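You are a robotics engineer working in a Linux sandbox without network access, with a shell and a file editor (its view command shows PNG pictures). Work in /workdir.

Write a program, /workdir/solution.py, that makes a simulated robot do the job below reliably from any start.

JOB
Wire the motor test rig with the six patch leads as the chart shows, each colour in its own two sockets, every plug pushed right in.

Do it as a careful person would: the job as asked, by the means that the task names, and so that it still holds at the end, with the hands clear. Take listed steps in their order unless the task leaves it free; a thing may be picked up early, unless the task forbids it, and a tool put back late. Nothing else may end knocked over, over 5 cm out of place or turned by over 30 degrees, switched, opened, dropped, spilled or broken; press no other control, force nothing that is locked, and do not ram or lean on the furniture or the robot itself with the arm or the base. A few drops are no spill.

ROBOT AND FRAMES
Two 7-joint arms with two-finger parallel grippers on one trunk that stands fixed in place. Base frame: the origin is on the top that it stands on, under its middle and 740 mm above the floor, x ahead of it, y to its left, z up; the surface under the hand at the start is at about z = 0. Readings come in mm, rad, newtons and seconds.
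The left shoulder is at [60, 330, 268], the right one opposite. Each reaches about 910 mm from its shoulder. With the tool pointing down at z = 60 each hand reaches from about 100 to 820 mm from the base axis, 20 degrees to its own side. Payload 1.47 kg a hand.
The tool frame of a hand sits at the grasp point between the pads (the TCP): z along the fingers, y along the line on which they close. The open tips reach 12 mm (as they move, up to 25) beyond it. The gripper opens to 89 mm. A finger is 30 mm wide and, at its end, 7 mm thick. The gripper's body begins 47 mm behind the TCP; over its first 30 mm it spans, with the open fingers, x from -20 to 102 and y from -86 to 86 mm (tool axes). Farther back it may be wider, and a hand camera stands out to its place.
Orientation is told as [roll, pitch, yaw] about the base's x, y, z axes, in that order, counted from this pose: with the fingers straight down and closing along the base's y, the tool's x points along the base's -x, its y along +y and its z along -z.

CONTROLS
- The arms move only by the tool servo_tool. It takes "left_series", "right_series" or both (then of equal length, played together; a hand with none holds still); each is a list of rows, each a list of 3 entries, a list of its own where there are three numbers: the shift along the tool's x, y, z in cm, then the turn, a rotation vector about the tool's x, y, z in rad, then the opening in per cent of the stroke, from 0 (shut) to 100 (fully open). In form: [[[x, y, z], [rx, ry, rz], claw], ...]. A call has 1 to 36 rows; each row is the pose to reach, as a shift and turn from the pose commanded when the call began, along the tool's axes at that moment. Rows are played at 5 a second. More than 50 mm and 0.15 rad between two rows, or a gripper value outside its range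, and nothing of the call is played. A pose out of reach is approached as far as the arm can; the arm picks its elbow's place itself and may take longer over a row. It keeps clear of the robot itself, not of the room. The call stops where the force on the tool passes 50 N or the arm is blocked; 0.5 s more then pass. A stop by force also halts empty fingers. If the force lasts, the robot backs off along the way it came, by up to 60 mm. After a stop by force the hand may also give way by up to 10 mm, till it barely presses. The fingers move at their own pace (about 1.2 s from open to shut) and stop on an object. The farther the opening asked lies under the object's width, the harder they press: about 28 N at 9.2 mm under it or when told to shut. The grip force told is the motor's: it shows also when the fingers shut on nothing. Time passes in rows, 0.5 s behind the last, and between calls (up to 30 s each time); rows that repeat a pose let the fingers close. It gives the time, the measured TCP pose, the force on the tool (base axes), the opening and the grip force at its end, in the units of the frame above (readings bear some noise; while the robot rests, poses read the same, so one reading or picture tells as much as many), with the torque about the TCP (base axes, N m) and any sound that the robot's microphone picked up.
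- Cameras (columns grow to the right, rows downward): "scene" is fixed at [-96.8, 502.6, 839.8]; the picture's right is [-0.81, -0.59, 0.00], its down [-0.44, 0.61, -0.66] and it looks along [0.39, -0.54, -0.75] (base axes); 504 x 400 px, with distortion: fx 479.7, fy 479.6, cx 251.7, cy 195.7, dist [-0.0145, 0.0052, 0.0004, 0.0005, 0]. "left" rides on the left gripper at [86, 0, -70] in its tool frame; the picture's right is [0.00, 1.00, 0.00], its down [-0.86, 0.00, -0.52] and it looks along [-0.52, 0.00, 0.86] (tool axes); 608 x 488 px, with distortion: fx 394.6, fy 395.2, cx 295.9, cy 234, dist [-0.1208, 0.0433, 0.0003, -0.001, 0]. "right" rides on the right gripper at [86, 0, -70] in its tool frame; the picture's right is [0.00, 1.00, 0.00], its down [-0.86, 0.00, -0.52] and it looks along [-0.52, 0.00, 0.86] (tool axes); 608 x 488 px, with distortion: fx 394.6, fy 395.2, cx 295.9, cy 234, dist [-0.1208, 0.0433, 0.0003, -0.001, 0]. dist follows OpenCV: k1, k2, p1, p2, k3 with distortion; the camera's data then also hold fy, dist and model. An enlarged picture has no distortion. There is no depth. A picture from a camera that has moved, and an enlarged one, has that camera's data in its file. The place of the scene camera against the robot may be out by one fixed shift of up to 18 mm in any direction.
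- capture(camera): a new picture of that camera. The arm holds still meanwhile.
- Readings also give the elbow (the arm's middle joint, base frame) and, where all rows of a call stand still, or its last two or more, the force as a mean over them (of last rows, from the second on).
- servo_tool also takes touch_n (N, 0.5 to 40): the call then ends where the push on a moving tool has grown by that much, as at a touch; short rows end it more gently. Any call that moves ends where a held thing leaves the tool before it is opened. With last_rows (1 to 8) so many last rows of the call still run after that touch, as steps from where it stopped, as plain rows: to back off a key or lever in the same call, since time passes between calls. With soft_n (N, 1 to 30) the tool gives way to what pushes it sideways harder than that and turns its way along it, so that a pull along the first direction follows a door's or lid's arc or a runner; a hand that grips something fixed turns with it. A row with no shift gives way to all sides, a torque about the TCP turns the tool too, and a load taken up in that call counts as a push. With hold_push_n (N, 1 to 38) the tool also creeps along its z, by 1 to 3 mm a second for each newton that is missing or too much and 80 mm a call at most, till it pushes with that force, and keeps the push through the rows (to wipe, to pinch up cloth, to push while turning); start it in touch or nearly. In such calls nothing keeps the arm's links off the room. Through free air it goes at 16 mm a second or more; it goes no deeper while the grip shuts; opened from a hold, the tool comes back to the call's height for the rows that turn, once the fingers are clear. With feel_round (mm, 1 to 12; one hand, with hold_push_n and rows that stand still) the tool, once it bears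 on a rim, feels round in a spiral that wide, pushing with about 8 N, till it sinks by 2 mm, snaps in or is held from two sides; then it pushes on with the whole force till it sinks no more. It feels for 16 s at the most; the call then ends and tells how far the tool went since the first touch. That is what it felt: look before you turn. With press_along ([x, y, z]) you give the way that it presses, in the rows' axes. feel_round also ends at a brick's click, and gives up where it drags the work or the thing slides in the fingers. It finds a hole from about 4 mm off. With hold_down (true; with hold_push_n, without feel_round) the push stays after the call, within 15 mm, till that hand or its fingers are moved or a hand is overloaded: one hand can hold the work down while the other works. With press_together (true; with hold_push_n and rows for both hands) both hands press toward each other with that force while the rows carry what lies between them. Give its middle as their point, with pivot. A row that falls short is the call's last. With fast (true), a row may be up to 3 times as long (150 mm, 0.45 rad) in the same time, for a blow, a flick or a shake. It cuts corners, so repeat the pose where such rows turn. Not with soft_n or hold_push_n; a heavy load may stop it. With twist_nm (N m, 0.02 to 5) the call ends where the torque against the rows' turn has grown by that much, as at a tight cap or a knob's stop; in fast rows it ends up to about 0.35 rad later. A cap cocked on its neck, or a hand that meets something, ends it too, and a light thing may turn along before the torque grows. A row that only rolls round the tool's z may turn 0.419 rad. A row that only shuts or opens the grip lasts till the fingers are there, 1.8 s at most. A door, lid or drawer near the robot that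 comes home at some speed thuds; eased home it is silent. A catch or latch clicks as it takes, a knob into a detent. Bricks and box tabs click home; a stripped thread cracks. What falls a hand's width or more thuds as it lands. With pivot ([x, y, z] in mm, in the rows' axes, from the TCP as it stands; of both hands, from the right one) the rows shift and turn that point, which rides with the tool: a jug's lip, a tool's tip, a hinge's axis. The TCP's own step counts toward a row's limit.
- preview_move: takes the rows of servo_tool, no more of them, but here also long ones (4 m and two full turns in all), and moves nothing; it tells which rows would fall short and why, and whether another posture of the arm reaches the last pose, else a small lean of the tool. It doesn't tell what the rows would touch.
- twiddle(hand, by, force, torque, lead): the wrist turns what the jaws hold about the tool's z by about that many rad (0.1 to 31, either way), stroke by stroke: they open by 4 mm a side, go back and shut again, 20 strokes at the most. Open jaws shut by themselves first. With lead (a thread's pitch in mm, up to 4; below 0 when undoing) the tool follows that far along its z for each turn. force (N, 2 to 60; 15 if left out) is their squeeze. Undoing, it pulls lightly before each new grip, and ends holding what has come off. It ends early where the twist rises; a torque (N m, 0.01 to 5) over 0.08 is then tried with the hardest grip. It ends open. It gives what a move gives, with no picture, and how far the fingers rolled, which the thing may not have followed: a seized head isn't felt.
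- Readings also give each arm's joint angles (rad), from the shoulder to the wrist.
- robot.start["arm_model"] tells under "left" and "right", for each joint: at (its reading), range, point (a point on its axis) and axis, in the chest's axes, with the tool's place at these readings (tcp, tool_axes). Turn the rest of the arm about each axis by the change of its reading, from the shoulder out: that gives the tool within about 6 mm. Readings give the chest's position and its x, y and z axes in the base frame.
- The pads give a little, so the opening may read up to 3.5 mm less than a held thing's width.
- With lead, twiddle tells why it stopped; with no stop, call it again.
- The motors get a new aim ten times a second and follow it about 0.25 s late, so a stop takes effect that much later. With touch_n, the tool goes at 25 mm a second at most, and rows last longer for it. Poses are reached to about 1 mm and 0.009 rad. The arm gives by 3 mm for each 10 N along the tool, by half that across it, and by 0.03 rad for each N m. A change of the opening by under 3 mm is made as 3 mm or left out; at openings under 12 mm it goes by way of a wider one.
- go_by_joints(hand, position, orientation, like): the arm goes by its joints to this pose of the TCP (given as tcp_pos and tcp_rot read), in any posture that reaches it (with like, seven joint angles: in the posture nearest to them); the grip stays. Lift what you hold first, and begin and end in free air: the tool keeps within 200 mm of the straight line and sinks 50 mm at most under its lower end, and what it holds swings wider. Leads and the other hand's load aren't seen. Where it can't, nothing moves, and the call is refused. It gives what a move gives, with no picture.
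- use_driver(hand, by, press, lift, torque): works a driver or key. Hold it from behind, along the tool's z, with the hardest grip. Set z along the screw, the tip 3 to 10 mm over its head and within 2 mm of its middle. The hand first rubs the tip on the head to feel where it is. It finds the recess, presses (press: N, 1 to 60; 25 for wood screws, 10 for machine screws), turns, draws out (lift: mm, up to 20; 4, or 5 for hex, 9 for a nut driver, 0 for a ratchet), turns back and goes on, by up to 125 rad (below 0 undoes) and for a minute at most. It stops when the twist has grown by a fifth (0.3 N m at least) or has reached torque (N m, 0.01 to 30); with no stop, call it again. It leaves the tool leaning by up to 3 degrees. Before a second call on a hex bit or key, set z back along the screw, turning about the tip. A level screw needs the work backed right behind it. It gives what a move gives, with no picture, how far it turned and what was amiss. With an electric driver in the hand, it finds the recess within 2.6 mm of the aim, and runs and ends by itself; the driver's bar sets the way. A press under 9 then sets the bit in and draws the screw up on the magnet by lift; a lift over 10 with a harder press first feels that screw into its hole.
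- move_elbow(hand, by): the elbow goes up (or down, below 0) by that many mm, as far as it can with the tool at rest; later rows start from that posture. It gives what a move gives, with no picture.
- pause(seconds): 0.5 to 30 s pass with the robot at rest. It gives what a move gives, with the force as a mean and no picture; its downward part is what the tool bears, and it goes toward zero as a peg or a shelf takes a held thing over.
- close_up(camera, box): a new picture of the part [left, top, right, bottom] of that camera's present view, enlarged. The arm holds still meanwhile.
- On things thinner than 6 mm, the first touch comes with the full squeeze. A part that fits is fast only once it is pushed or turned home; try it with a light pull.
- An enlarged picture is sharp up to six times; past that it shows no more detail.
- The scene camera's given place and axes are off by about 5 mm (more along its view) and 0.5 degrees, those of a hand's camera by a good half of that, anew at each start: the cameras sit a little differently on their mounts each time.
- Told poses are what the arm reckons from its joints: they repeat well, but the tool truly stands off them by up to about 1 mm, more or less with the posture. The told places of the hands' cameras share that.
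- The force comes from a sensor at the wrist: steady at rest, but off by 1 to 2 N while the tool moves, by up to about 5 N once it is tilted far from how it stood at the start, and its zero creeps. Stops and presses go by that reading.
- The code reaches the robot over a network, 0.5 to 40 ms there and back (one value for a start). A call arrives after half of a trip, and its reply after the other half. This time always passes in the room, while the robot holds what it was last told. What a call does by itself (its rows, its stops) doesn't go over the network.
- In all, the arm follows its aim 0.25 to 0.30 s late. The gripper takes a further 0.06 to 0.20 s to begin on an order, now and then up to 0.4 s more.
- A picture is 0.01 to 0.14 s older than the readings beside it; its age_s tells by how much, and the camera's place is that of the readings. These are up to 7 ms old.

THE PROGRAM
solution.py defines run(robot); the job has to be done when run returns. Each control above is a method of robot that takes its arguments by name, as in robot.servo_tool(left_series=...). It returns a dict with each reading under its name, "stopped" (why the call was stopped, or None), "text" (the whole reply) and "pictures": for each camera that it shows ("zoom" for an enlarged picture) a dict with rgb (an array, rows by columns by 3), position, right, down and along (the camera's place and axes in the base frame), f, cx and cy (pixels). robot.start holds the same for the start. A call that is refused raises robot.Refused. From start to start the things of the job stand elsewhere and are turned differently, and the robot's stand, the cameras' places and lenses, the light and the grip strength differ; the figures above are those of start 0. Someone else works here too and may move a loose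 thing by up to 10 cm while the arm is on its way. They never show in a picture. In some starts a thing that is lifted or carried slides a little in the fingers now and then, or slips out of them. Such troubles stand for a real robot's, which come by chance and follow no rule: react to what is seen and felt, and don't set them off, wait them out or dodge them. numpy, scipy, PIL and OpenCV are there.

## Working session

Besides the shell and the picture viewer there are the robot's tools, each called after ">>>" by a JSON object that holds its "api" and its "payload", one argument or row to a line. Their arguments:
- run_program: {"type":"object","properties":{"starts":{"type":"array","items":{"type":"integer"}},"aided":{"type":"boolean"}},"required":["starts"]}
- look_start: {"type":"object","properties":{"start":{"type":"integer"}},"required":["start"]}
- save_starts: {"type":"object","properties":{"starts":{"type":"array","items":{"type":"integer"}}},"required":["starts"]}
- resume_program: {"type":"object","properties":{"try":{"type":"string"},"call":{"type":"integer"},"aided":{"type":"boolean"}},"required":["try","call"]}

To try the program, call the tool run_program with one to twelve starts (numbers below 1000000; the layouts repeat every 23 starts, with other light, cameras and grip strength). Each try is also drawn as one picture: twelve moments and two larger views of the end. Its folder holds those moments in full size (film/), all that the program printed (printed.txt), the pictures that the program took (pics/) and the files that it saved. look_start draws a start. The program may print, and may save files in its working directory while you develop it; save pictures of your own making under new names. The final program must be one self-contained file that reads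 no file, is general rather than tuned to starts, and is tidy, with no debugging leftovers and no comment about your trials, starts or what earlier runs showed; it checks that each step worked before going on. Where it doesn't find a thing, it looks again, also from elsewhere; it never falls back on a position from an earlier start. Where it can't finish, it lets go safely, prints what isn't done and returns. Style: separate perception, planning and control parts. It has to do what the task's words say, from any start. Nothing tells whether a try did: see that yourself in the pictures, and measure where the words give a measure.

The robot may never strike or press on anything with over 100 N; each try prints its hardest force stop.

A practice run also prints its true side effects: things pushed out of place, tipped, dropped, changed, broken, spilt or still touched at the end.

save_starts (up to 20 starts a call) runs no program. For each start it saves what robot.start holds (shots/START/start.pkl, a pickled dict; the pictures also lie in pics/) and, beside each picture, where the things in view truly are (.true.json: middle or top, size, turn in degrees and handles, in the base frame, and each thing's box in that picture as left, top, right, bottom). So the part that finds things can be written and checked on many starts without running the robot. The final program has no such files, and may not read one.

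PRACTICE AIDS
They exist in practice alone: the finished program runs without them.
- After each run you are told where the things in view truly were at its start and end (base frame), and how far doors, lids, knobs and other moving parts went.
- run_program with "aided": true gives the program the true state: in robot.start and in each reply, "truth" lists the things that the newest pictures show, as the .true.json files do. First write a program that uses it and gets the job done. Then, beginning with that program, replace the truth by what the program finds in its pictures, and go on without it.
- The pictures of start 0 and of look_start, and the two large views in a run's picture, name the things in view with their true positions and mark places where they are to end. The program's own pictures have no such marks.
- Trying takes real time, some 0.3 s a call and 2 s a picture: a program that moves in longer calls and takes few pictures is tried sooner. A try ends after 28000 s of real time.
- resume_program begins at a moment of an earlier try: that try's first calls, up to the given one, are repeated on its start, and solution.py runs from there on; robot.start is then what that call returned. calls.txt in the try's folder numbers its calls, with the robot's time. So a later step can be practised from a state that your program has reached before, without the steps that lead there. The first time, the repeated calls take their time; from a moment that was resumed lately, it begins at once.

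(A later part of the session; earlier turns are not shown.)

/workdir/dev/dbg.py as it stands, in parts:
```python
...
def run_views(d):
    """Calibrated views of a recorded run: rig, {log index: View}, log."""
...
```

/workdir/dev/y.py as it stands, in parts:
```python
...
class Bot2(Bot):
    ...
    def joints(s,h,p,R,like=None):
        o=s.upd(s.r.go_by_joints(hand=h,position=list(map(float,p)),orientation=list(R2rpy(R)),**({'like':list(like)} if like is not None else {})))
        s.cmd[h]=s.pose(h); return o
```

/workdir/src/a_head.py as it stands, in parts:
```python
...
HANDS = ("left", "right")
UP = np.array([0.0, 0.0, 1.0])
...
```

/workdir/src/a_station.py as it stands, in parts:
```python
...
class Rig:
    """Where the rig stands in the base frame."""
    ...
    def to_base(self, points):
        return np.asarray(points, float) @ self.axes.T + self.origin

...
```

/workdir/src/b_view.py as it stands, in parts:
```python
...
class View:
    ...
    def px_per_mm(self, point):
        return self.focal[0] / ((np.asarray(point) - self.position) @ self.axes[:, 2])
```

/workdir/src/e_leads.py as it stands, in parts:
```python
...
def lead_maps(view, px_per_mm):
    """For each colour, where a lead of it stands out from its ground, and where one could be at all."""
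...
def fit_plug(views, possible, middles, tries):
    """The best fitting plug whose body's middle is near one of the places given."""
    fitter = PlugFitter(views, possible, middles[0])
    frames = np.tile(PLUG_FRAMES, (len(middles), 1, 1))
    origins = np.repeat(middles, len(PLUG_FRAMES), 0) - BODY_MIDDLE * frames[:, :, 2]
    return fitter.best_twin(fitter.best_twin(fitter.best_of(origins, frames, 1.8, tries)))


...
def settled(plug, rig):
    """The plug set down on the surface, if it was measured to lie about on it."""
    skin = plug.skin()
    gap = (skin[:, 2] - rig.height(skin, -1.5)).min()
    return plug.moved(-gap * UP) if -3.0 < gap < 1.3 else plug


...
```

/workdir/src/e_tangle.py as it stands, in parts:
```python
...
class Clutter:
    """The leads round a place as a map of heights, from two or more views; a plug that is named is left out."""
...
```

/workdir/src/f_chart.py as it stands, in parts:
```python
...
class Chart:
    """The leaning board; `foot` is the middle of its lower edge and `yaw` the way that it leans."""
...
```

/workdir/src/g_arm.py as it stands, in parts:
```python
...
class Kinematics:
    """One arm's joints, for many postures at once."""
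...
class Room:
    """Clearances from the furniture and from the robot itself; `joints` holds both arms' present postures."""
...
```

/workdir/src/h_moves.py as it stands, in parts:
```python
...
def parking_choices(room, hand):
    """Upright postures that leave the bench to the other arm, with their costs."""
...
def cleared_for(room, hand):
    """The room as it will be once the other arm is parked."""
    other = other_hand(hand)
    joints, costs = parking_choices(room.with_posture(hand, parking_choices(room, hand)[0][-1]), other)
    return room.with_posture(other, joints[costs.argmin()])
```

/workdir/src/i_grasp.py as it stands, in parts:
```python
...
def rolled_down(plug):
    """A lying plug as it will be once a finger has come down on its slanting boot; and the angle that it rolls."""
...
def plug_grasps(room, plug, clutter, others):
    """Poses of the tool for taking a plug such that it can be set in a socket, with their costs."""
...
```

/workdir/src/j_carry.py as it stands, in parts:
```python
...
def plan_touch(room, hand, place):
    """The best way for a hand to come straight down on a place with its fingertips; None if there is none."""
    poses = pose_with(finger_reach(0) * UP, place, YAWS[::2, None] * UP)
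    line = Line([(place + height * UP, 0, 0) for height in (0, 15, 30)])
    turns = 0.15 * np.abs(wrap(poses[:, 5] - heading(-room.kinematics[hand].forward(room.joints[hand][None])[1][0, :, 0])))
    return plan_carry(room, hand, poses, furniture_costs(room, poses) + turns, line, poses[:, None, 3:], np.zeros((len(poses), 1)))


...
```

```bash
cd /workdir; cat > dev/show.sh <<'E'
#!/bin/bash
# condensed log
f=runs/$1/dbg.txt; [ -f $f ] || f=runs/$1/printed.txt
grep -v "  push\|drift\|shut\|grasps \[.\|^\.\|stood\|depth" $f | sed -E 's/ +/ /g; s/\[([0-9]+) [0-9]+s\]/\1/; s/ score / s/; s/([0-9])\.[0-9]+([] ])/\1\2/g' | cut -c1-${2:-130}
E
chmod +x dev/show.sh; cat > dev/show.py <<'E'
import sys,re,os
d='/workdir/runs/'+sys.argv[1]; f=d+'/dbg.txt' if os.path.exists(d+'/dbg.txt') else d+'/printed.txt'
lo=int(sys.argv[2]) if len(sys.argv)>2 else 0; hi=int(sys.argv[3]) if len(sys.argv)>3 else 10**9
n=0;out=''
for l in open(f):
    l=l.rstrip(); m=re.match(r'\[(\d+) (\d+)s\] (.*)',l)
    if m: n=int(m[1]); l=m[3]
    if not lo<=n<=hi or re.match(r' *push|drift|\.|swing|$',l): continue
    l=re.sub(r'(?<![\d.])(-?\d{2,})\.\d*',r'\1',l); l=re.sub(r'\[ +','[',re.sub(' +',' ',l)).replace(' ]',']').replace(' score ',' s').replace(' tilt ',' t').replace(' boot ',' b').replace(' at ',' ')
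    k=l.split()[0]
    if k=='landed': l=re.sub(r'landed (\[.*?\]) ','L ',l)
    if k=='inspect': l=re.sub(r'(\d\.\d)\d',r'\1',re.sub(r'(d\d+) \[.*?\]',r'\1',l)[:-5])+l[-5:]
    if k in('insert','relay'): l=re.sub(r'(\.\d)\d',r'\1',l)
    if k=='grasps': l='g'+(re.findall(r'[\d.]+',l.split(']')[0])+['-'])[0]
    if k=='depth': l='dep '+l.split()[1]
    if k=='shut': l='sh '+l.split()[1]
    out+=(f'\n{n} ' if k in('search','insert','relay','standing','measure','calib','Setback:','END','Traceback') else '; ')+l[:230]
print(out)
E
python3 dev/show.py 029_start0
```

```text
47 calib [329 -15 -0.] 0.23 [10, 10, 5, 7, 11, 8, 10, 9, 10, 12, 12, 9, 6, 12]
61 search red (-155,313,6)0.83 (48,325,25)0.73 | black (-19,265,26)0.76 (138,223,5)0.61 | white (-105,304,22)0.82 (106,304,22)0.80 | yellow (-107,-308,23)0.70 (105,-305,23)0.67 | blue (-25,-300,25)0.77 (14,-281,25)0.77 | green (-39,-
68 measure red d001 [47 325 28] t76 b-0 s0.78; g1.08
68 insert red IN left 3.5 [383 300 52 0.2 -0.5 1.3] [-0. 0.7 -0.7] [-50 162 42]; sh 12; L d003 [-8. 202 47] t78 b56 s0.73; L d004 [-77 148 47] t76 b49 s0.69
81 Setback: the left hand fell 16 mm and 0.10 rad short: None
94 search yellow (-105,-306,23)0.69 (105,-306,23)0.65 | blue (-25,-300,25)0.80 (14,-281,25)0.76 | green (-39,-361,25)0.76 (148,-322,4)0.68 ['green>blue', 'blue>yellow']
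100 measure green d005 [147 -322 6.9] t83 b25 s0.79; g1.84
100 insert green MINUS right 4.0 [488 -328 29 0. -0.4 -2.4] [0. 0.9 -1.5] [-58 6. 42]; sh 12; L d007 [-95 -49 45] t24 b13 s0.67; L d008 [-59 -47 48] t93 b78 s0.72; L d009 [-58 27 50] t158 b19 s0.66; inspect [-2.7 0.0 6.6] d010 t1 b-0 s0.72; dep 3.9; feel 10 [-2.7 3.47] [0.4 -0.1 0.9]; stood 10; press 12 9.2
139 Setback: the green plug is not home in MINUS
148 standing green d011 [-17 -154 48] t1 b-1 s0.21
158 search yellow (-105,-306,23)0.76 (105,-306,23)0.72 | blue (-24,-300,25)0.81 (14,-281,25)0.80 | green (-46,-8,48)0.75 (15,-168,48)0.67 ['blue>yellow']
164 measure blue d012 [15 -281 26] t89 b1 s0.74; g4.56
170 measure blue d013 [-24 -299 26] t84 b-1 s0.81; g2.42
170 insert blue OUT A right 4.5 [316 -321 50 0.1 -0.6 2.3] [0. 0.7 1.0] [68 18 42]; sh 12; L d015 [49 -39 46] t58 b34 s0.77; L d016 [76 53 47] t70 b22 s0.69; L d017 [48 -22 45] t36 b33 s0.71; inspect [-2.0 0.3 -2.7] d018 t6 b1 s0.72; dep -2.0; feel 12 [0.66 1.44] [-0.7 1.2 11]; stood 11; press -4.4 -4.4
196 Setback: the blue plug is not home in OUT A
205 standing blue d019 [-32 -52 50] t4 b3 s0.36
211 search yellow (105,-306,23)0.67 (-105,-302,23)0.65 | green (-47,-9,48)0.78 (14,-166,47)0.74 []
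217 measure yellow d020 [-103 -303 28] t0 b0 s0.71; g0.
217 insert yellow POWER right 3.1 [229 -319 52 0. 0.3 -0.0] [-0. 0.3 -0.7] [68 -8. 42]; sh 11; L d021 [86 -47 45] t16 b15 s0.55; L d022 [69 0.8 48] t89 b50 s0.61; inspect [-0.0 0.1 -1.1] d023 t2 b2 s0.58; dep 6.9; stood 10; press 6.3 -0.3; SEATED yellow POWER 1
264 search yellow (67,-1,47)0.68 []
270 measure yellow d024 [68 -2. 49] t75 b7 s0.72; g24
276 standing yellow d025 [-32 51 50] t1 b0 s0.70; g6.4
276 insert yellow POWER right 7.8 [295 29 78 0.0 0.0 -1.8] [0. 0. -1.3] [28 162 42]; sh 12; L d027 [102 154 47] t73 b42 s0.63; L d028 [-19 132 48] t91 b22 s0.62; L d029 [51 181 48] t92 b24 s0.72; inspect [2.2 0.2 1.2] d030 t4 b-2 s0.54; dep 7.8; stood 10; press 6.3 -0.2; SEATED yellow POWER 1
323 search yellow (51,170,49)0.73 []
329 measure yellow d031 [51 170 50] t74 b-11 s0.70; g7.61
329 insert yellow OUT left 8.5 [394 153 74 -0.1 -0.6 -2.9] [0. 0.6 -4.4] None; sh 12; inspect [6.9 0.4 -3.8] d033 t4 b1 s0.52
339 Setback: the left hand fell 4 mm and 0.01 rad short: None
352 standing yellow d034 [49 -51 50] t1 b-0 s0.16
354 search yellow (75,-87,16)0.68 []
360 measure yellow d035 [71 -84 50] t75 b12 s0.71; g3.75
360 insert yellow OUT left 4.7 [403 -110 74 0.1 -0.3 1.4] [-0. 0.9 1.8] None; sh 12; inspect [-1.8 0.1 11] d037 t1 b0 s0.59; dep 8.3; stood 7.9; press -4.1 -4.1
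382 Setback: the yellow plug is not home in OUT
391 standing yellow d038 [50 -51 50] t4 b-4 s0.15
393 search yellow (86,-76,47)0.69 []
399 measure yellow d039 [86 -77 49] t78 b14 s0.74; g4.73
399 insert yellow OUT right 5.8 [421 -109 72 0.3 -0.7 1.3] [0. 0.6 1.8] None; sh 12; inspect [8. 0.4 0.1] d041 t10 b3 s0.51; dep -2.4; feel -0.2 [-0.05 6.23] [-4.6 -0.4 7.7]; stood -0.1
419 Setback: the pin didn't go into the socket
431 standing yellow d042 [49 -52 48] t1 b-1 s0.17
433 search yellow (74,-86,15)0.68 []
439 measure yellow d043 [72 -84 49] t75 b12 s0.71; g3.55
439 insert yellow OUT right 7.3 [407 -109 74 0.2 -0.3 1.3] [0. 0.9 1.8] None; sh 12; inspect [-3.2 0.8 -0.7] d045 t6 b-1 s0.76; dep 3.5; feel 11 [-0.94 1.13] [0.5 -0.3 1.4]; stood 11; press 6.9 -0.1; SEATED yellow OUT 2
477 search red (-70,174,46)0.76 (58,42,48)0.67 | blue (-34,-56,46)0.72 (24,-50,46)0.59 | green (-46,-9,47)0.76 (13,-165,48)0.71 []
484 measure red d046 [-70 173 52] t66 b-13 s0.76; g3.99
490 measure red d047 [58 43 47] t90 b-7 s0.71; g16
490 insert red IN left 5.1 [263 164 78 0. -0.5 -1.9] [0. 0.6 -1.3] [50 172 42]; sh 12; L d049 [102 177 49] t130 b-22 s0.76; L d050 [33 180 48] t93 b60 s0.75; L d051 [73 155 47] t81 b-64 s0.60; inspect [-1.0 0.0 -1.7] d052 t7 b-2 s0.74; dep 5.9; stood 9.1; press 6.1 0.1; SEATED red IN 3
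535 search red (-14,149,49)0.74 []
541 measure red d053 [-14 149 49] t75 b12 s0.76; g5.18
541 insert red +12 V left 5.2 [316 143 75 0. -0.3 -1.6] [-0. 0.9 -1.3] None; sh 12; inspect [-4.3 0.0 8.4] d055 t1 b-0 s0.67; dep 7.4; stood 7.1; press -3.6 -3.6
562 Setback: the red plug is not home in +12 V
571 standing red d056 [22 153 50] t1 b1 s0.16
573 search red (17,169,47)0.74 []
579 measure red d057 [17 169 50] t75 b8 s0.76; g3.08
579 insert red +12 V left 2.8 [345 173 70 0.2 -0.9 -1.7] [-0. 0.3 -1.5] None; sh 12; inspect [-1.1 0.2 0.4] d059 t1 b-0 s0.72; dep 6.8; stood 10; press 6.5 0.2; SEATED red +12 V 4
618 search blue (-35,-52,46)0.74 (23,-51,48)0.70 | green (-47,-9,47)0.75 (13,-166,47)0.73 []
624 measure blue d060 [-34 -53 56] t56 b-24 s0.78; g9.65
630 measure blue d061 [23 -50 47] t89 b-15 s0.66; g24
630 relay blue right 3.3 [316 -90 82 0. 0. 1.1] [219 -246 0.]; sh 2.1; L d062 [225 -311 5.6] t83 b-52 s0.71; L d063 [217 -254 5.6] t83 b-48 s0.74
655 search blue (222,-335,7)0.77 | green (-47,-11,47)0.78 (14,-166,47)0.66 []
661 measure green d064 [-46 -11 47] t90 b-11 s0.75; g2.81
667 measure green d065 [13 -166 47] t90 b48 s0.67; g-
667 insert green MINUS right 7.0 [261 -25 67 -0. -0.9 -0.0] [0. 0.6 -1.5] [-58 -14 42]; sh 12; L d067 [-121 -97 7.8] t128 b33 s0.57; L d068 [-54 58 47] t73 b23 s0.64; L d069 [-60 -32 48] t102 b33 s0.71; inspect [3.5 0.0 0.6] d070 t4 b1 s0.61; dep -0.4; feel 10 [1.03 -0.07] [0.6 0. 1.3]; stood 9.8; press 5.4 -0.2; SEATED green MINUS 5
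712 search green (-67,-53,49)0.71 []
718 measure green d071 [-66 -54 56] t139 b-36 s0.71; g-
724 standing green d072 [-17 -154 50] t2 b-1 s0.72; g1.1
724 insert green MINUS right 3.3 [328 -172 71 0.0 0.6 -0.0] [0. 0.6 -1.0] [72 -14 42]; sh 12
729 Setback: the right hand fell 100 mm and 1.03 rad short: stopped in row 5 (right hand): the held thing left the tool; the commanded pose is now the measured one
739 search black (-19,265,26)0.74 (138,224,6)0.68 | white (105,305,22)0.80 (-104,304,28)0.68 ['white>black', 'black>white']
746 measure white d073 [104 304 29] t0 b0 s0.72; g0.01
746 insert white PULSE left 1.7 [427 288 53 -0. -0. 3.1] [0. 0. 3.6] [-198 174 0.]; sh 11; L d075 [-250 192 6.3] t95 b-15 s0.75; L d076 [-201 163 5.4] t79 b-74 s0.69; inspect [3.4 0.0 1.5] d077 t11 b-11 s0.30; dep 0.8; feel 4.4 [-3.04 3.25] [-2.6 -4.5 8.9]; stood 4.3
768 Setback: the pin didn't go into the socket
780 standing white d078 [-78 153 49] t2 b-0 s0.38
787 search black (-19,265,25)0.76 (137,223,5)0.71 | white (103,122,50)0.53 (62,113,47)0.52 ['white>black', 'black>white']
793 measure black d079 [-19 265 25] t91 b1 s0.74; g2.6
793 insert black 0 V left 3.6 [306 238 49 -0.1 -0.5 1.5] [0. 1.0 1.3] [-58 -6. 42]; sh 12; landed None d081; inspect [1.5 0.4 1.4] d082 t1 b-0 s0.66; dep 6.8; stood 9.4; press 6.7 0.1; SEATED black 0 V 5
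837 search black []
843 standing black d083 [-28 154 51] t2 b2 s0.58; g0.53
843 insert black 0 V left 1.3 [304 137 77 -0. 0.0 3.] [0. -0. 2.6] [-58 -6. 42]; sh 12; L d085 [-179 138 3.6] t39 b11 s0.59; L d086 [-46 15 44] t18 b12 s0.59; inspect [-1.3 0.2 -0.0] d087 t2 b-2 s0.55; dep 6.7; stood 10; press 6.2 0.3; SEATED black 0 V 5
885 END 5 1553
```

View /workdir/runs/029_start0/film.png

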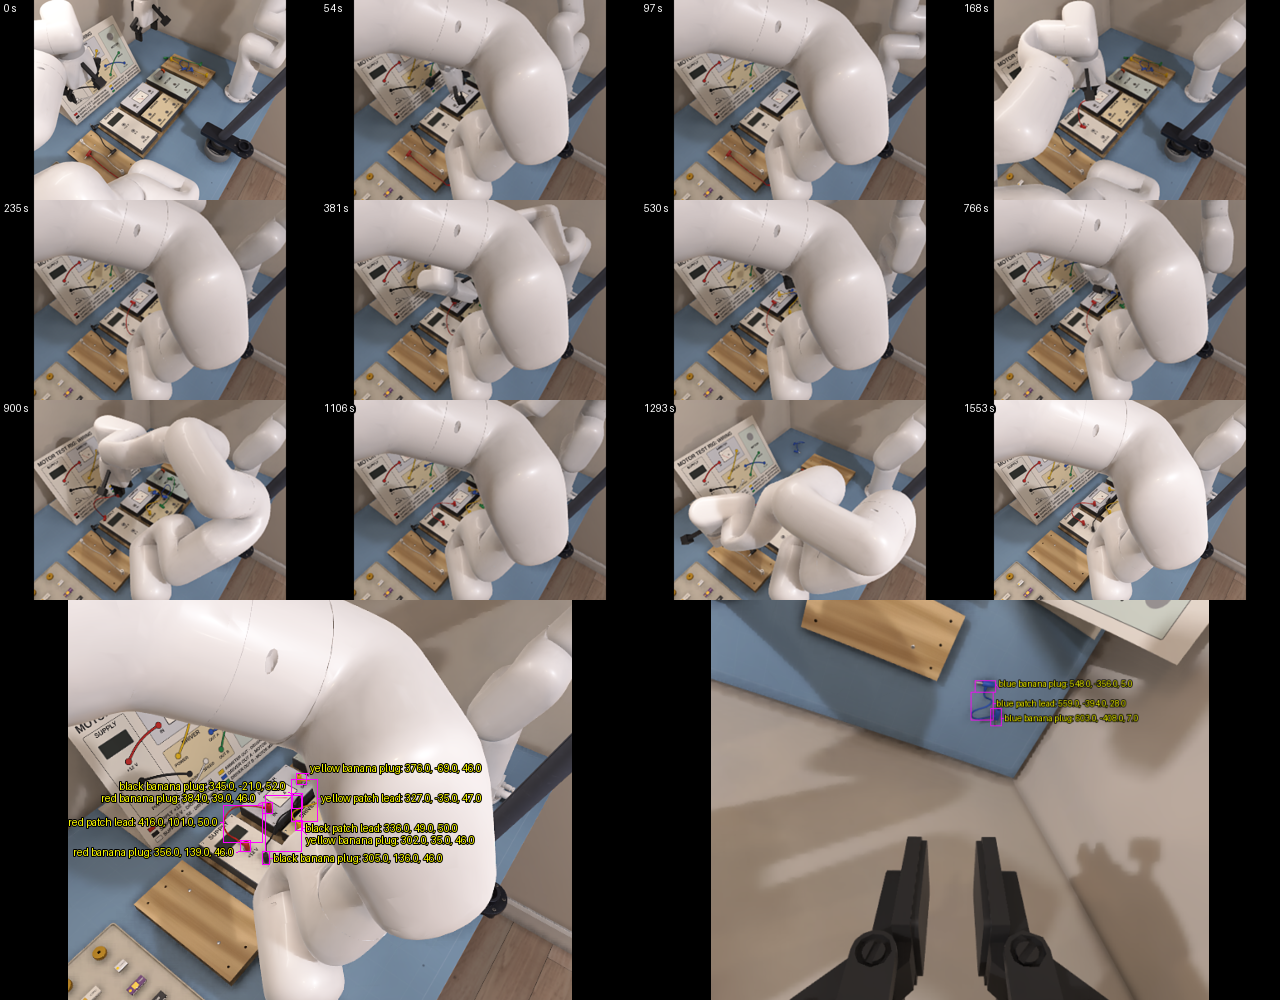

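```bash
cd /workdir; python3 dev/show.py 029_start6 | cut -c1-420
```

```text
45 calib [329 -114 0.] 0.22 [10, 10, 9, 10, 10, 8, 10, 8, 9, 12, 10, 9, 7, 6]
58 search red (27,334,25)0.74 (-26,316,25)0.67 | black (-166,246,5)0.72 (33,235,6)0.69 | white (28,312,24)0.83 (-169,291,4)0.82 | yellow (47,-280,25)0.75 (-147,-279,5)0.74 | blue (-25,-307,25)0.76 (5,-268,24)0.70 | green (44,-358,22)
64 measure red d001 [-26 316 27] t77 b15 s0.74; g4.39
70 measure red d002 [27 333 29] t84 b4 s0.73; g8.95
70 insert red IN right 5.8 [311 200 53 0. -0.3 3.1] [-0. 0.9 2.6] [-50 162 42]; sh 12; L d004 [-3.3 107 50] t159 b7 s0.59; L d005 [-51 173 50] t138 b-41 s0.59; inspect [-4.3 0.1 -10] d006 t13 b-0 s0.46; dep -4.9; feel 4.2 [1.75 -0.66] [1.3 0.2 -3.5]; stood 9.5; press -3.3 -3.3
97 Setback: the red plug is not home in IN
106 standing red d007 [49 51 49] t2 b-2 s0.18
109 search yellow (47,-279,25)0.74 (-147,-279,6)0.71 | blue (-27,-306,26)0.76 (6,-263,24)0.76 | green (46,-350,22)0.75 (-160,-337,4)0.71 []
115 measure blue d008 [5.2 -264 36] t49 b-15 s0.76; g0.32
115 insert blue PLUS right 3.0 [336 -374 63 -0.2 -0.2 -0.3] [0. 0.6 -1.3] [-58 6. 42]; sh 12; L d010 [-100 -50 47] t69 b29 s0.70; L d011 [-49 23 46] t66 b12 s0.71; inspect [5.0 0.4 -0.1] d012 t5 b3 s0.59; dep -1.9; feel 2.7 [-2.74 -2.6] [3. -1.7 5.4]; stood 2.7
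139 Setback: the pin didn't go into the socket
151 standing blue d013 [-78 -154 50] t0 b0 s0.22
158 search yellow (-146,-279,4)0.74 (41,-338,24)0.72 | blue (-148,-114,5)0.74 (-74,-145,47)0.67 | green (38,-303,25)0.80 (-159,-336,5)0.75 ['yellow>green']
164 measure yellow d014 [41 -337 26] t75 b-0 s0.75; g1.75
164 insert yellow OUT right 4.0 [380 -445 52 -0.2 -0.5 -1.7] [0. 0.7 -2.0] [-70 28 42]; sh 11; L d016 [-81 -109 35] t45 b-1 s0.57; L d017 [-64 -16 49] t130 b-44 s0.49; L d018 [-71 -21 46] t48 b-8 s0.49; inspect [-2.0 0.2 -4.5] d019 t6 b-1 s0.51; dep -1.1; feel 9.3 [-1.65 -2.36] [0.6 -0.3 1.]; stood 9.3; press 6.6 0.1; SEATED yellow OUT 1
205 search yellow (-74,100,14)0.69 []
211 measure yellow d020 [-74 92 34] t73 b34 s0.71; g-
217 standing yellow d021 [50 -52 49] t1 b0 s0.73; g12
217 insert yellow OUT right 14 [386 -165 79 0.0 -0.0 0.2] [-0. 0. 0.] [-70 -22 42]; sh 12; L d023 [-80 24 48] t109 b-29 s0.63; L d024 [-58 -8.8 48] t110 b-24 s0.66; inspect [-1.9 -0.0 -0.2] d025 t3 b-1 s0.74; dep 7.4; stood 10; press 6.6 0.0; SEATED yellow OUT 1
260 search yellow (-133,24,6)0.70 []
266 measure yellow d026 [-125 20 41] t95 b5 s0.71; g1.06
272 standing yellow d027 [50 -52 49] t1 b1 s0.72; g12
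272 insert yellow POWER right 14 [378 -171 79 -0.0 0.0 -1.7] [0. -0. -3.6] [8. 162 42]; sh 12; L d029 [63 167 47] t77 b76 s0.65; L d030 [27 162 50] t154 b-4 s0.51; inspect [-0.0 0.2 -0.9] d031 t0 b0 s0.50; dep 6.2; stood 10; press 6.2 0.1; SEATED yellow POWER 1
316 search yellow (30,165,48)0.64 []
322 measure yellow d032 [30 165 48] t75 b16 s0.66; g9.
328 standing yellow d033 [-31 51 50] t1 b-0 s0.66; g0.35
328 insert yellow POWER right 1.8 [294 -77 72 -0.0 0.3 -1.7] [0. 0.3 -2.8] [68 -8. 42]; sh 12; L d035 [96 -36 48] t96 b69 s0.67; L d036 [69 -20 48] t91 b65 s0.54; inspect [0.8 0.4 1.1] d037 t2 b1 s0.68; dep 5.4; stood 10; press 6.6 0.2; SEATED yellow POWER 1
370 search yellow (70,-20,48)0.65 []
376 measure yellow d038 [70 -20 47] t91 b67 s0.63; g33
382 standing yellow d039 [-32 51 50] t0 b-0 s0.72; g5.47
382 insert yellow POWER right 7.6 [292 -67 78 -0.0 0. -2.4] [-0. -0. -2.3] [58 162 42]; sh 12; L d041 [125 75 4.6] t62 b-52 s0.68; L d042 [42 181 48] t106 b12 s0.62; L d043 [46 165 47] t77 b23 s0.70; inspect [3.5 0.3 1.0] d044 t6 b1 s0.72; dep 2.1; feel 10 [0.82 0.39] [0.2 0. 0.5]; stood 10; press 6.3 0.3; SEATED yellow POWER 1
422 search yellow (25,158,48)0.61 []
428 measure yellow d045 [26 157 48] t77 b11 s0.60; g4.8
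428 insert yellow OUT right 5.3 [360 56 72 0.2 -0.2 -2.4] [0. 1.0 -4.4] None; sh 12; inspect [-3.1 0.3 2.2] d047 t2 b-1 s0.74; dep 9.2; stood 11; press 6.6 -0.1; SEATED yellow OUT 2
472 search blue (-149,-113,5)0.72 (-74,-145,47)0.71 | green (38,-302,25)0.77 (-160,-335,4)0.72 []
479 measure green d048 [-158 -334 7.6] t74 b27 s0.72; g1.28
485 measure green d049 [38 -302 27] t75 b1 s0.79; g1.04
485 insert green MINUS right 3.5 [366 -405 52 0. -0.5 -1.4] [0. 0.7 -1.3] [-68 6. 42]; sh 12; L d051 [-129 -20 8.] t132 b34 s0.72; L d052 [-67 -24 50] t157 b-8 s0.70; inspect [-2.5 -0.1 5.5] d053 t4 b-0 s0.70; dep 6.4; stood 6.6; press -3.3 -3.3
511 Setback: the green plug is not home in MINUS
520 standing green d054 [-17 -154 48] t1 b-0 s0.17
524 search blue (-147,-114,6)0.74 (-74,-142,45)0.65 | green (-21,-186,48)0.79 (-59,-35,46)0.63 ['green>blue']
530 measure green d055 [-20 -186 49] t75 b0 s0.72; g5.24
536 measure green d056 [-58 -36 48] t94 b-15 s0.72; g6.
536 insert green MINUS right 7.6 [309 -313 73 0.1 -0.6 1.2] [-0. 0.6 0.5] [62 -4. 42]; sh 12; L d058 [32 50 49] t110 b36 s0.71; L d059 [81 -24 49] t109 b7 s0.70; inspect [-1.7 0.1 -2.3] d060 t10 b-1 s0.73; dep 4.9; stood 8.7; press 6.3 0.1; SEATED green MINUS 3
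579 search green (71,-39,48)0.76 []
585 measure green d061 [72 -38 47] t90 b-10 s0.70; g18
591 standing green d062 [-18 -154 50] t2 b-0 s0.72; g1.77
591 insert green MINUS right 4.5 [325 -266 74 0.0 0.3 0.1] [0. 0.3 -0.5] [-58 -14 42]; sh 12; L d064 [-22 21 48] t99 b70 s0.73; L d065 [-85 -19 48] t89 b47 s0.73; inspect [0.8 -0.0 0.6] d066 t2 b1 s0.68; dep 8.0; stood 10; press 6.7 0.2; SEATED green MINUS 3
632 search green (-119,18,14)0.77 []
638 measure green d067 [-114 13 47] t92 b-2 s0.77; g0.61
638 insert green OUT B right 4.0 [196 -103 66 -0.1 -0.8 0.3] [0. 0.7 -0.2] None; sh 12; inspect [-1.7 -0.2 -1.7] d069 t5 b-0 s0.74; dep 6.1; stood 9.7; press 6.2 -0.2; SEATED green OUT B 4
675 search red (34,103,42)0.72 (73,25,47)0.64 | blue (-73,-143,47)0.75 (-148,-113,4)0.70 []
681 measure red d070 [73 25 47] t74 b74 s0.67; g15
687 measure red d071 [32 101 47] t89 b1 s0.74; g5.48
687 insert red IN right 7.1 [348 -14 70 0.2 -0.4 -0.5] [0. 1.0 -1.0] [-50 162 42]
690 Setback: something stops the fingers 4 mm too high
700 search red (35,102,42)0.70 (78,28,50)0.56 | blue (-74,-144,47)0.75 (-147,-113,5)0.73 []
706 measure blue d073 [-73 -143 49] t75 b-8 s0.71; g1.44
706 insert blue OUT A right 3.7 [266 -247 73 -0.3 -0.6 -1.7] [0. 0.6 -1.3] [-202 -52 0.]; sh 12; L d075 [-216 -83 3.9] t46 b10 s0.71; inspect [7.4 0.1 -2.4] d076 t5 b2 s0.66; dep -6.5; feel -1.3 [-3.74 0.71] [4.7 0.3 -2.4]; stood 7.2; press -3.1 -3.1
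731 Setback: the blue plug is not home in OUT A
740 standing blue d077 [-32 -52 49] t3 b2 s0.36
754 search red (37,98,16)0.70 (74,24,47)0.69 | black (-166,246,6)0.72 (30,241,23)0.62 | white (16,358,26)0.76 (-168,304,5)0.74 | blue (-33,-46,46)0.75 ['white>black', 'black>white']
760 measure red d078 [73 25 48] t74 b69 s0.61; g16
766 measure red d079 [35 100 47] t88 b3 s0.77; g4.81
766 insert red IN right 9.2 [350 -14 70 0.2 -0.4 -0.5] [-0. 1.0 -1.0] [-20 162 42]; sh 12; L d081 [-12 77 49] t112 b32 s0.69; L d082 [-18 160 49] t114 b49 s0.72; inspect [2.0 0.3 -2.5] d083 t4 b-1 s0.74; dep -2.5; feel 6.1 [4.02 2.31] [-0.5 -0.4 10]; stood 5.6
787 Setback: the pin didn't go into the socket
799 standing red d084 [50 52 50] t2 b-1 s0.16
803 search black (-167,246,6)0.72 (36,236,5)0.71 | white (-168,304,6)0.80 ['white>black', 'black>white']
811 measure black d085 [-166 246 5.5] t88 b14 s0.68; g3.47
811 insert black GROUND left 4.7 [172 124 30 -0. -0.4 2.5] [-0. 1.0 1.3] [38 162 42]; sh 12; L d087 [85 121 47] t83 b-5 s0.65; L d088 [6.4 123 48] t91 b1 s0.63; L d089 [24 189 48] t93 b6 s0.72; inspect [-3.5 0.3 1.8] d090 t2 b0 s0.62; dep 7.9; stood 10; press 6.3 -0.5; SEATED black GROUND 5
855 search black (31,151,46)0.73 []
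861 measure black d091 [32 151 50] t75 b-1 s0.72; g6.42
861 insert black 0 V left 6.6 [371 35 75 0. -0.5 3.0] [0. 0.7 3.6] None; sh 12; inspect [-1.9 0.3 -2.7] d093 t5 b-0 s0.49; dep 4.8; stood 8.2; press 6.9 -0.0; SEATED black 0 V 6
902 END 6 1521
```

```bash
cd /workdir; python3 dev/show.py 029_start12 0 760 | cut -c1-380
```

```text
46 calib [280 -265 -0.] 0.33 [11, 10, 6, 6, 8, 8, 6, 8, 9, 7, 6, 7, 7, 6]
67 search red (-105,348,23)0.70 (106,348,22)0.70 | black (160,221,3)0.67 (-9,274,25)0.65 | white (200,320,5)0.72 (30,318,25)0.71 | yellow (20,-326,26)0.75 (-72,-416,6)0.73 | blue (20,-282,26)0.80 (-22,-293,26)0.80 | green (-194,-326,
74 measure red d001 [104 347 28] t1 b0 s0.77; g0.01
74 insert red IN right 1.4 [380 81 52 0.0 0.3 3.1] [0. 0.3 1.0] [-0. 162 42]; sh 11; L d002 [95 243 23] t49 b35 s0.49; L d003 [-0.4 147 46] t46 b34 s0.52; inspect [1.4 0.4 -0.6] d004 t2 b-2 s0.70; dep 4.8; stood 8.0; press 7.8 -0.6; SEATED red IN 1
121 search red (-82,87,15)0.75 []
127 measure red d005 [-76 92 46] t84 b-4 s0.74; g1.46
127 insert red +12 V right 1.3 [195 -159 67 0.1 -0.8 -1.3] [-0. 0.6 -1.5] None; sh 12; inspect [4.0 0.2 1.5] d007 t6 b1 s0.67; dep -1.4; feel 5.4 [-2.56 -3.] [-0.5 -0.1 1.]; stood 6.2; press -3.7 -3.7
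151 Setback: the red plug is not home in +12 V
160 standing red d008 [22 153 48] t1 b-1 s0.15
162 search red (6,174,48)0.75 []
168 measure red d009 [5.8 174 48] t75 b-4 s0.75; g9.38
168 insert red +12 V right 9.3 [279 -78 73 0.3 -0.6 -1.7] [-0. 0.6 -1.5] None; sh 12; inspect [6.3 0.3 -4.4] d011 t2 b1 s0.70; dep -5.3; feel 5.0 [0.34 0.23] [1.6 -2.1 -5.4]; stood 5.8
187 Setback: the pin didn't go into the socket
199 standing red d012 [22 153 54] t1 b1 s0.76; press 4.4 -0.4; SEATED red +12 V 2
221 search black (-10,273,25)0.65 (154,224,8)0.61 | white (201,321,5)0.69 (30,318,26)0.67 ['black>white']
227 measure black d013 [-10 274 25] t89 b-1 s0.72; g1.56
227 insert black GROUND right 3.6 [286 9.1 48 0. -0.7 -3.0] [0. 0.7 -4.1] [68 -18 42]; sh 12; L d015 [97 -19 50] t158 b-15 s0.58; L d016 [47 -19 49] t110 b2 s0.71; inspect [-1.3 0.4 -4.3] d017 t7 b-0 s0.57; dep -1.9; feel 9.7 [0.13 8.62] [-0.3 0.8 1.8]; stood 9.7
244 Setback: the black plug is not home in GROUND
253 standing black d018 [-82 51 48] t1 b-1 s0.31
256 search yellow (21,-326,25)0.74 (-73,-418,5)0.69 | blue (19,-282,26)0.79 (-23,-293,27)0.69 | green (5,-389,4)0.79 (-194,-326,6)0.77 []
263 measure blue d019 [20 -283 26] t89 b1 s0.76; g1.86
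269 measure blue d020 [-22 -293 26] t90 b-9 s0.76; g2.04
269 insert blue OUT A right 5.2 [269 -552 48 0. -0.6 -2.6] [-0. 0.9 -5.2] [68 8. 42]; sh 11; L d022 [45 9.5 45] t40 b-19 s0.73; inspect [-0.5 0.0 5.4] d023 t4 b1 s0.73; dep 3.0; feel 5.7 [1.59 -1.45] [1.7 1.6 6.5]; stood 4.7
289 Setback: the pin didn't go into the socket
301 standing blue d024 [-32 -51 48] t1 b0 s0.16
303 search yellow (-73,-417,6)0.76 (19,-327,26)0.71 | green (-194,-327,6)0.75 (10,-373,4)0.71 ['yellow>green']
309 measure yellow d025 [-72 -417 5.3] t91 b2 s0.74; g2.32
309 insert yellow POWER right 4.9 [192 -677 28 0. -0.6 -0.3] [0. 0.9 2.0] [68 -8. 42]; sh 12
315 Setback: the right hand fell 400 mm and 2.38 rad short: stopped in row 10 (right hand): the held thing left the tool; the commanded pose is now the measured one
325 search green (11,-374,4)0.73 (-194,-327,6)0.73 []
331 measure green d027 [-194 -326 7.3] t98 b-8 s0.71; g3.14
337 measure green d028 [3.3 -373 31] t65 b3 s0.77; g1.3
337 insert green MINUS right 3.7 [287 -645 56 0.2 -0.1 1.2] [-0. 0.9 1.3] [12 -304 20]
337 Setback: the right arm has no way to the plug
347 search white (200,321,5)0.72 (30,318,25)0.70 []
353 measure white d029 [29 318 26] t90 b-0 s0.72; g2.01
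353 insert white PULSE left 5.0 [307 39 49 -0. -0.6 1.3] [0. 0.9 1.0] [22 284 20]; sh 12; L d031 [83 248 5.9] t88 b-73 s0.77; L d032 [-8.3 279 24] t65 b-49 s0.81; inspect [-2.1 -0.4 2.1] d033 t1 b-0 s0.67; dep 9.0; stood 10; press 6.2 -0.2; SEATED white PULSE 3
396 search white (-30,242,25)0.66 []
402 measure white d034 [-30 242 26] t90 b22 s0.68; g4.31
402 insert white SPEED right 7.2 [261 -30 49 -0. -0.6 2.6] [-0. 0.9 2.0] None; sh 2.0
408 Setback: the fingers shut to 2.0 mm
416 search white (-33,229,4)0.65 []
422 measure white d036 [-33 230 15] t73 b26 s0.72; g-
428 standing white d037 [-78 153 51] t2 b1 s0.58; g4.22
428 insert white PULSE right 7.0 [220 -120 71 0.0 0.5 -0.4] [0. 0.6 -0.2] [-8. 304 20]; sh 12; L d038 [32 264 23] t44 b1 s0.68; L d039 [-14 310 23] t48 b4 s0.73; inspect [4.2 -0.0 0.1] d040 t5 b-5 s0.48; dep -2.5; feel 5.3 [-0.37 5.02] [-3.5 -0.3 7.8]; stood 5.2
449 Setback: the pin didn't go into the socket
461 standing white d041 [-77 154 50] t1 b-1 s0.23
464 search green (-194,-327,6)0.77 (12,-383,5)0.76 []
470 measure green d042 [-194 -326 6.3] t100 b-8 s0.73; g1.96
476 measure green d043 [3.6 -372 31] t65 b3 s0.78; g1.31
476 insert green MINUS right 5.2 [72 -603 28 0. -0.6 0.7] [0. 1.0 -1.3] [12 -304 20]; sh 12; L d045 [-31 -334 26] t91 b35 s0.82; L d046 [36 -284 26] t90 b23 s0.69; inspect [-0.7 -0.0 3.0] d047 t2 b0 s0.73; dep 8.1; stood 10; press 7.0 -0.1; SEATED green MINUS 3
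520 search green (40,-287,25)0.77 []
526 measure green d048 [40 -288 27] t75 b10 s0.75; g0.74
526 insert green OUT B right 4.9 [317 -565 52 0. -0.5 1.3] [-0. 0.7 -0.7] None; sh 12; inspect [-3.1 -0.0 -3.5] d050 t10 b0 s0.69; dep 0.6; feel 9.1 [1.38 -1.16] [-0.5 0.4 1.6]; stood 9.1
539 Setback: the green plug is not home in OUT B
548 standing green d051 [-81 -52 57] t2 b-0 s0.76
548 Setback: the green plug is not home in OUT B
559 standing green d052 [-81 -52 57] t1 b-0 s0.77; g0.06
559 Setback: no way to take the green plug out again
570 standing green d053 [-81 -52 57] t1 b-0 s0.76
570 Setback: the green plug is not home in OUT B
581 standing green d054 [-81 -52 57] t2 b-0 s0.77
581 Setback: the green plug is not home in OUT B
592 standing green d055 [-81 -52 57] t2 b-0 s0.77; g0.06
592 Setback: no way to take the green plug out again
603 standing green d056 [-81 -52 57] t1 b-0 s0.76
603 Setback: the green plug is not home in OUT B
614 standing green d057 [-81 -52 57] t2 b-0 s0.77
614 Setback: the green plug is not home in OUT B
625 standing green d058 [-81 -52 57] t2 b-0 s0.76; g0.06
625 Setback: no way to take the green plug out again
636 standing green d059 [-81 -52 56] t1 b-0 s0.77
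636 Setback: the green plug is not home in OUT B
647 standing green d060 [-81 -52 57] t1 b-0 s0.76
647 Setback: the green plug is not home in OUT B
658 standing green d061 [-81 -52 57] t2 b-0 s0.74; g0.06
658 Setback: no way to take the green plug out again
669 standing green d062 [-81 -52 57] t2 b-0 s0.74
669 Setback: the green plug is not home in OUT B
680 standing green d063 [-81 -52 57] t2 b-0 s0.74
680 Setback: the green plug is not home in OUT B
691 standing green d064 [-81 -52 57] t2 b-0 s0.75; g0.06
691 Setback: no way to take the green plug out again
702 standing green d065 [-81 -52 57] t2 b-0 s0.75
702 Setback: the green plug is not home in OUT B
713 standing green d066 [-81 -52 57] t1 b-0 s0.74
713 Setback: the green plug is not home in OUT B
724 standing green d067 [-81 -52 58] t1 b-0 s0.74; g0.06
724 Setback: no way to take the green plug out again
735 standing green d068 [-81 -52 57] t2 b-0 s0.74
735 Setback: the green plug is not home in OUT B
746 standing green d069 [-81 -52 57] t2 b-0 s0.75
746 Setback: the green plug is not home in OUT B
757 standing green d070 [-81 -52 57] t2 b-0 s0.74; g0.06
757 Setback: no way to take the green plug out again
```

```bash
cd /workdir; cat dev/mont.py; sed -n 30,60p dev/dbg.py; python3 dev/mont.py view/a.png 1 0.9 runs/029_start6/d061* runs/029_start6/d032* runs/029_start0/d024* runs/029_start0/d061* 
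```

```text
import sys,cv2,numpy as np
def mont(files,out,cols,scale=1.0,labels=None):
    ims=[cv2.imread(f) if isinstance(f,str) else f for f in files]
    ims=[cv2.resize(i,None,fx=scale,fy=scale,interpolation=cv2.INTER_AREA if scale<1 else cv2.INTER_CUBIC) for i in ims]
    h=max(i.shape[0] for i in ims);w=max(i.shape[1] for i in ims)
    rows=(len(ims)+cols-1)//cols
    M=np.zeros((rows*h,cols*w,3),np.uint8)
    for k,i in enumerate(ims):
        r,c=divmod(k,cols);M[r*h:r*h+i.shape[0],c*w:c*w+i.shape[1]]=i
        if labels: cv2.putText(M,str(labels[k]),(c*w+4,r*h+16),0,0.5,(0,255,255),1)
    cv2.imwrite(out,M)
if __name__=='__main__':
    out,cols,scale=sys.argv[1],int(sys.argv[2]),float(sys.argv[3])
    mont(sys.argv[4:],out,cols,scale,[f.split('/')[-1] for f in sys.argv[4:]])
            if h+'_joint angles' in e[2]: q[h]=np.array(e[2][h+'_joint angles'])
        if e[0] in('capture','close_up') and e[1]['camera'] in HANDS: at[i]=(e[1]['camera'],q[e[1]['camera']])
    if not os.path.exists(d+'/cal2.pkl'):
        place=pickle.load(open(d+'/cal.pkl','rb'))[0]; rig=Rig(*place); looks=[]
        for i,(h,j) in at.items():
            if log[i][0]=='capture':
                p=pic(log[i]); seen=sight_sockets(View(p),rig)
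                if len(seen)>=5: looks.append((h,j,p,seen))
        rig,cal,mis=calibrate(looks,rig,K); pickle.dump((rig.place,{h:c.errors for h,c in cal.items()}),open(d+'/cal2.pkl','wb')); print(d,rig.place,round(mis,2),len(looks))
    place,err=pickle.load(open(d+'/cal2.pkl','rb')); cal={h:Calibration(K[h],err[h]) for h in HANDS}
    def view(i): v=cal[at[i][0]].view(pic(log[i]),at[i][1]); v.hand,v.joints=at[i]; return v
    return Rig(*place),view,log
def run_room(d):
    rig,view,log=run_views(d); K={h:Kinematics(log[0][2],h) for h in HANDS}; room=Room(rig,K,{h:np.array(log[0][2][h+'_joint angles']) for h in HANDS})
    marks=pickle.load(open(d+'/cal.pkl','rb'))[2]
    room.chart=locate_chart(view([m for m in marks if m[1]=='chart'][0][0]),rig)[0]
    return room,view,log,marks
def tcentre(p): return p.origin+4*p.boot+5*p.pin
```

View /workdir/view/a.png

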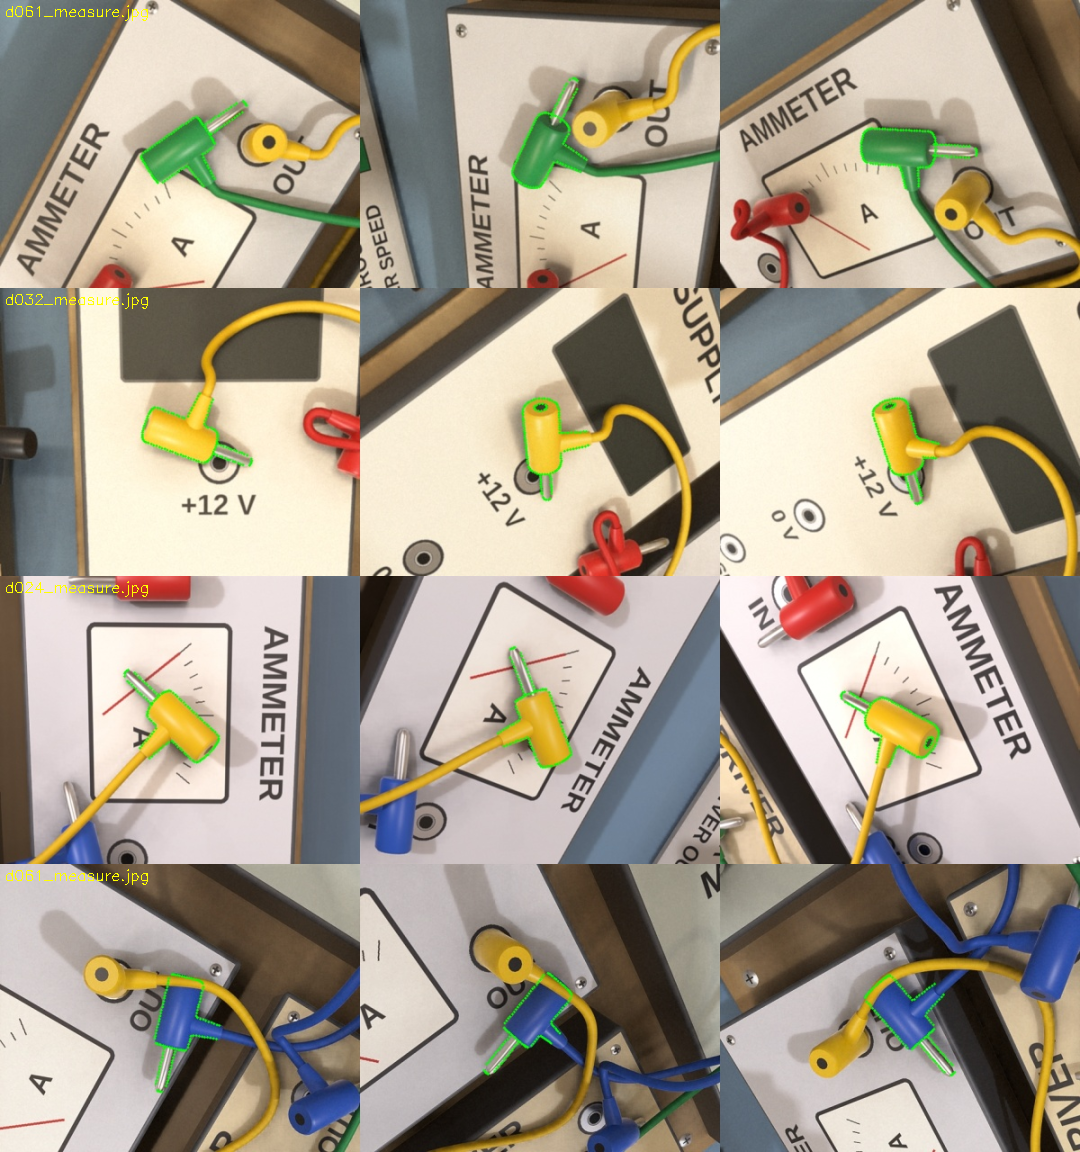

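```bash
cd /workdir; cat >> dev/dbg.py <<'E'
import types
sys.modules['sol']=types.ModuleType('sol'); sys.modules['sol'].__dict__.update(globals())
def debug(*a,**k): pass
def plain_room(xy,d='/workdir/runs/029_start12'):
    st=pickle.load(open(d+'/log.pkl','rb'))[0][2]; K={h:Kinematics(st,h) for h in HANDS}
    room=Room(Rig(xy[0],xy[1],0),K,{h:np.array(st[h+'_joint angles']) for h in HANDS})
    room.chart=Chart(room.rig.to_base([147.,0,0]),0)
    for h in HANDS:
        j,c=parking_choices(room,h); room.joints[h]=j[c.argmin()]
    return room
LAYOUTS=[(330,-15),(330,-65),(330,-115),(280,-115),(280,-165),(330,-215),(280,-265),(330,-315)]
E
cat > /tmp/t.py <<'E'
exec(open('/workdir/dev/dbg.py').read())
rig,view,log=run_views('/workdir/runs/029_start0')
K={h:Kinematics(log[0][2],h) for h in HANDS}
room=plain_room((330,-15)); room.rig=rig
for end,c,at in ((270,'yellow',(68,-2,49)),(490,'red',(58,43,47)),(667,'green',(13,-166,47))):
    idx=[i for i in range(end-12,end+1) if log[i][0]=='close_up'][-3:]; views=[view(i) for i in idx]; m=rig.to_base(at)
    possible=[lead_maps(v,v.px_per_mm(m))[1][c] for v in views]
    plug=settled(fit_plug(views,possible,np.vstack([m,m+3*np.eye(3),m-3*np.eye(3)]),10),rig)
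    cl=Clutter(views,rig,plug.middle,c,plug); print(c,plug.score,{k:len(v) for k,v in cl.points.items()},plug_grasps(room,rolled_down(plug)[0],cl,[])[1][:3],plug_grasps(room,rolled_down(plug)[0],None,[])[1][:3])
for xy in LAYOUTS:
    room=plain_room(xy); out=[]
    for n,s in room.rig.sockets.items():
        r=[plan_touch(cleared_for(room,h),h,s+24*UP) for h in HANDS]
        out.append('/'.join('-' if t is None else '%.0f'%t.cost for t in r))
    print(xy,out)
E
python3 /tmp/t.py; sed -n 1,30p src/f_chart.py
```

```text
yellow 0.7177372426451002 {'red': 694, 'black': 274, 'white': 41882, 'yellow': 369, 'blue': 401, 'green': 0} [24.15 25.01 26.79] [1.04 1.22 1.48]
red 0.7068156304187798 {'red': 330, 'black': 484, 'white': 30526, 'yellow': 0, 'blue': 0, 'green': 0} [] []
green 0.6600617503262577 {'red': 0, 'black': 275, 'white': 4893, 'yellow': 0, 'blue': 0, 'green': 274} [] []
(330, -15) ['0/0', '0/0', '0/0', '0/0', '0/0', '0/0', '0/0', '0/0', '0/0', '0/0', '0/0', '0/0']
(330, -65) ['0/0', '0/0', '0/0', '0/0', '0/0', '0/0', '0/0', '0/0', '0/0', '0/0', '0/2', '1/0']
(330, -115) ['0/0', '0/0', '0/0', '0/0', '0/0', '0/0', '0/0', '0/0', '0/0', '0/0', '1/3', '0/0']
(280, -115) ['0/0', '0/0', '0/0', '0/0', '1/0', '2/2', '0/0', '0/0', '0/0', '0/0', '-/-', '1/2']
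(280, -165) ['0/0', '0/0', '0/0', '0/0', '3/1', '-/-', '0/0', '2/1', '0/0', '0/0', '-/-', '3/2']
(330, -215) ['0/0', '0/0', '0/0', '1/0', '2/1', '-/3', '0/0', '0/0', '0/0', '0/0', '-/3', '-/0']
(280, -265) ['0/0', '0/0', '0/0', '-/-', '-/-', '-/-', '2/1', '-/-', '0/0', '-/0', '-/-', '-/1']
(330, -315) ['0/0', '0/0', '0/0', '-/3', '-/-', '-/-', '0/0', '-/0', '0/0', '-/0', '-/0', '-/0']

# ======================================================================
# Perception: the chart, a scale drawing of the rig with a dot of a lead's colour on each socket
# ======================================================================

CHART_LEAN, CHART_HEIGHT, CHART_HALF_WIDTH = np.radians(30.0), 265.0, 210.0
DRAWING_SCALE, DRAWING_MIDDLE, DOT_RADIUS = 0.943, 159.0, 7.0


class Chart:
    """The leaning board; `foot` is the middle of its lower edge and `yaw` the way that it leans."""

    def __init__(self, foot, yaw, half_width=CHART_HALF_WIDTH, lean=CHART_LEAN):
        self.foot, self.yaw, self.half_width = np.asarray(foot, float), yaw, half_width
        self.left = level(yaw + np.pi / 2)
        self.upward = np.sin(lean) * level(yaw) + np.cos(lean) * UP
        self.facing = np.cross(self.upward, self.left)

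    def drawn(self, xy):
        """Where the drawing shows places of the rig."""
        xy = DRAWING_SCALE * np.asarray(xy, float)
        return self.foot + (xy[..., :1] + DRAWING_MIDDLE) * self.upward + xy[..., 1:2] * self.left

    def distance(self, points):
        offset = points - self.foot
        return corner_distance(offset @ self.facing, np.abs(offset @ self.left) - self.half_width,
                               offset[..., 2] - CHART_HEIGHT)

    def hides(self, eye, point):
        before, behind = (np.array([eye, point]) - self.foot) @ self.facing
```

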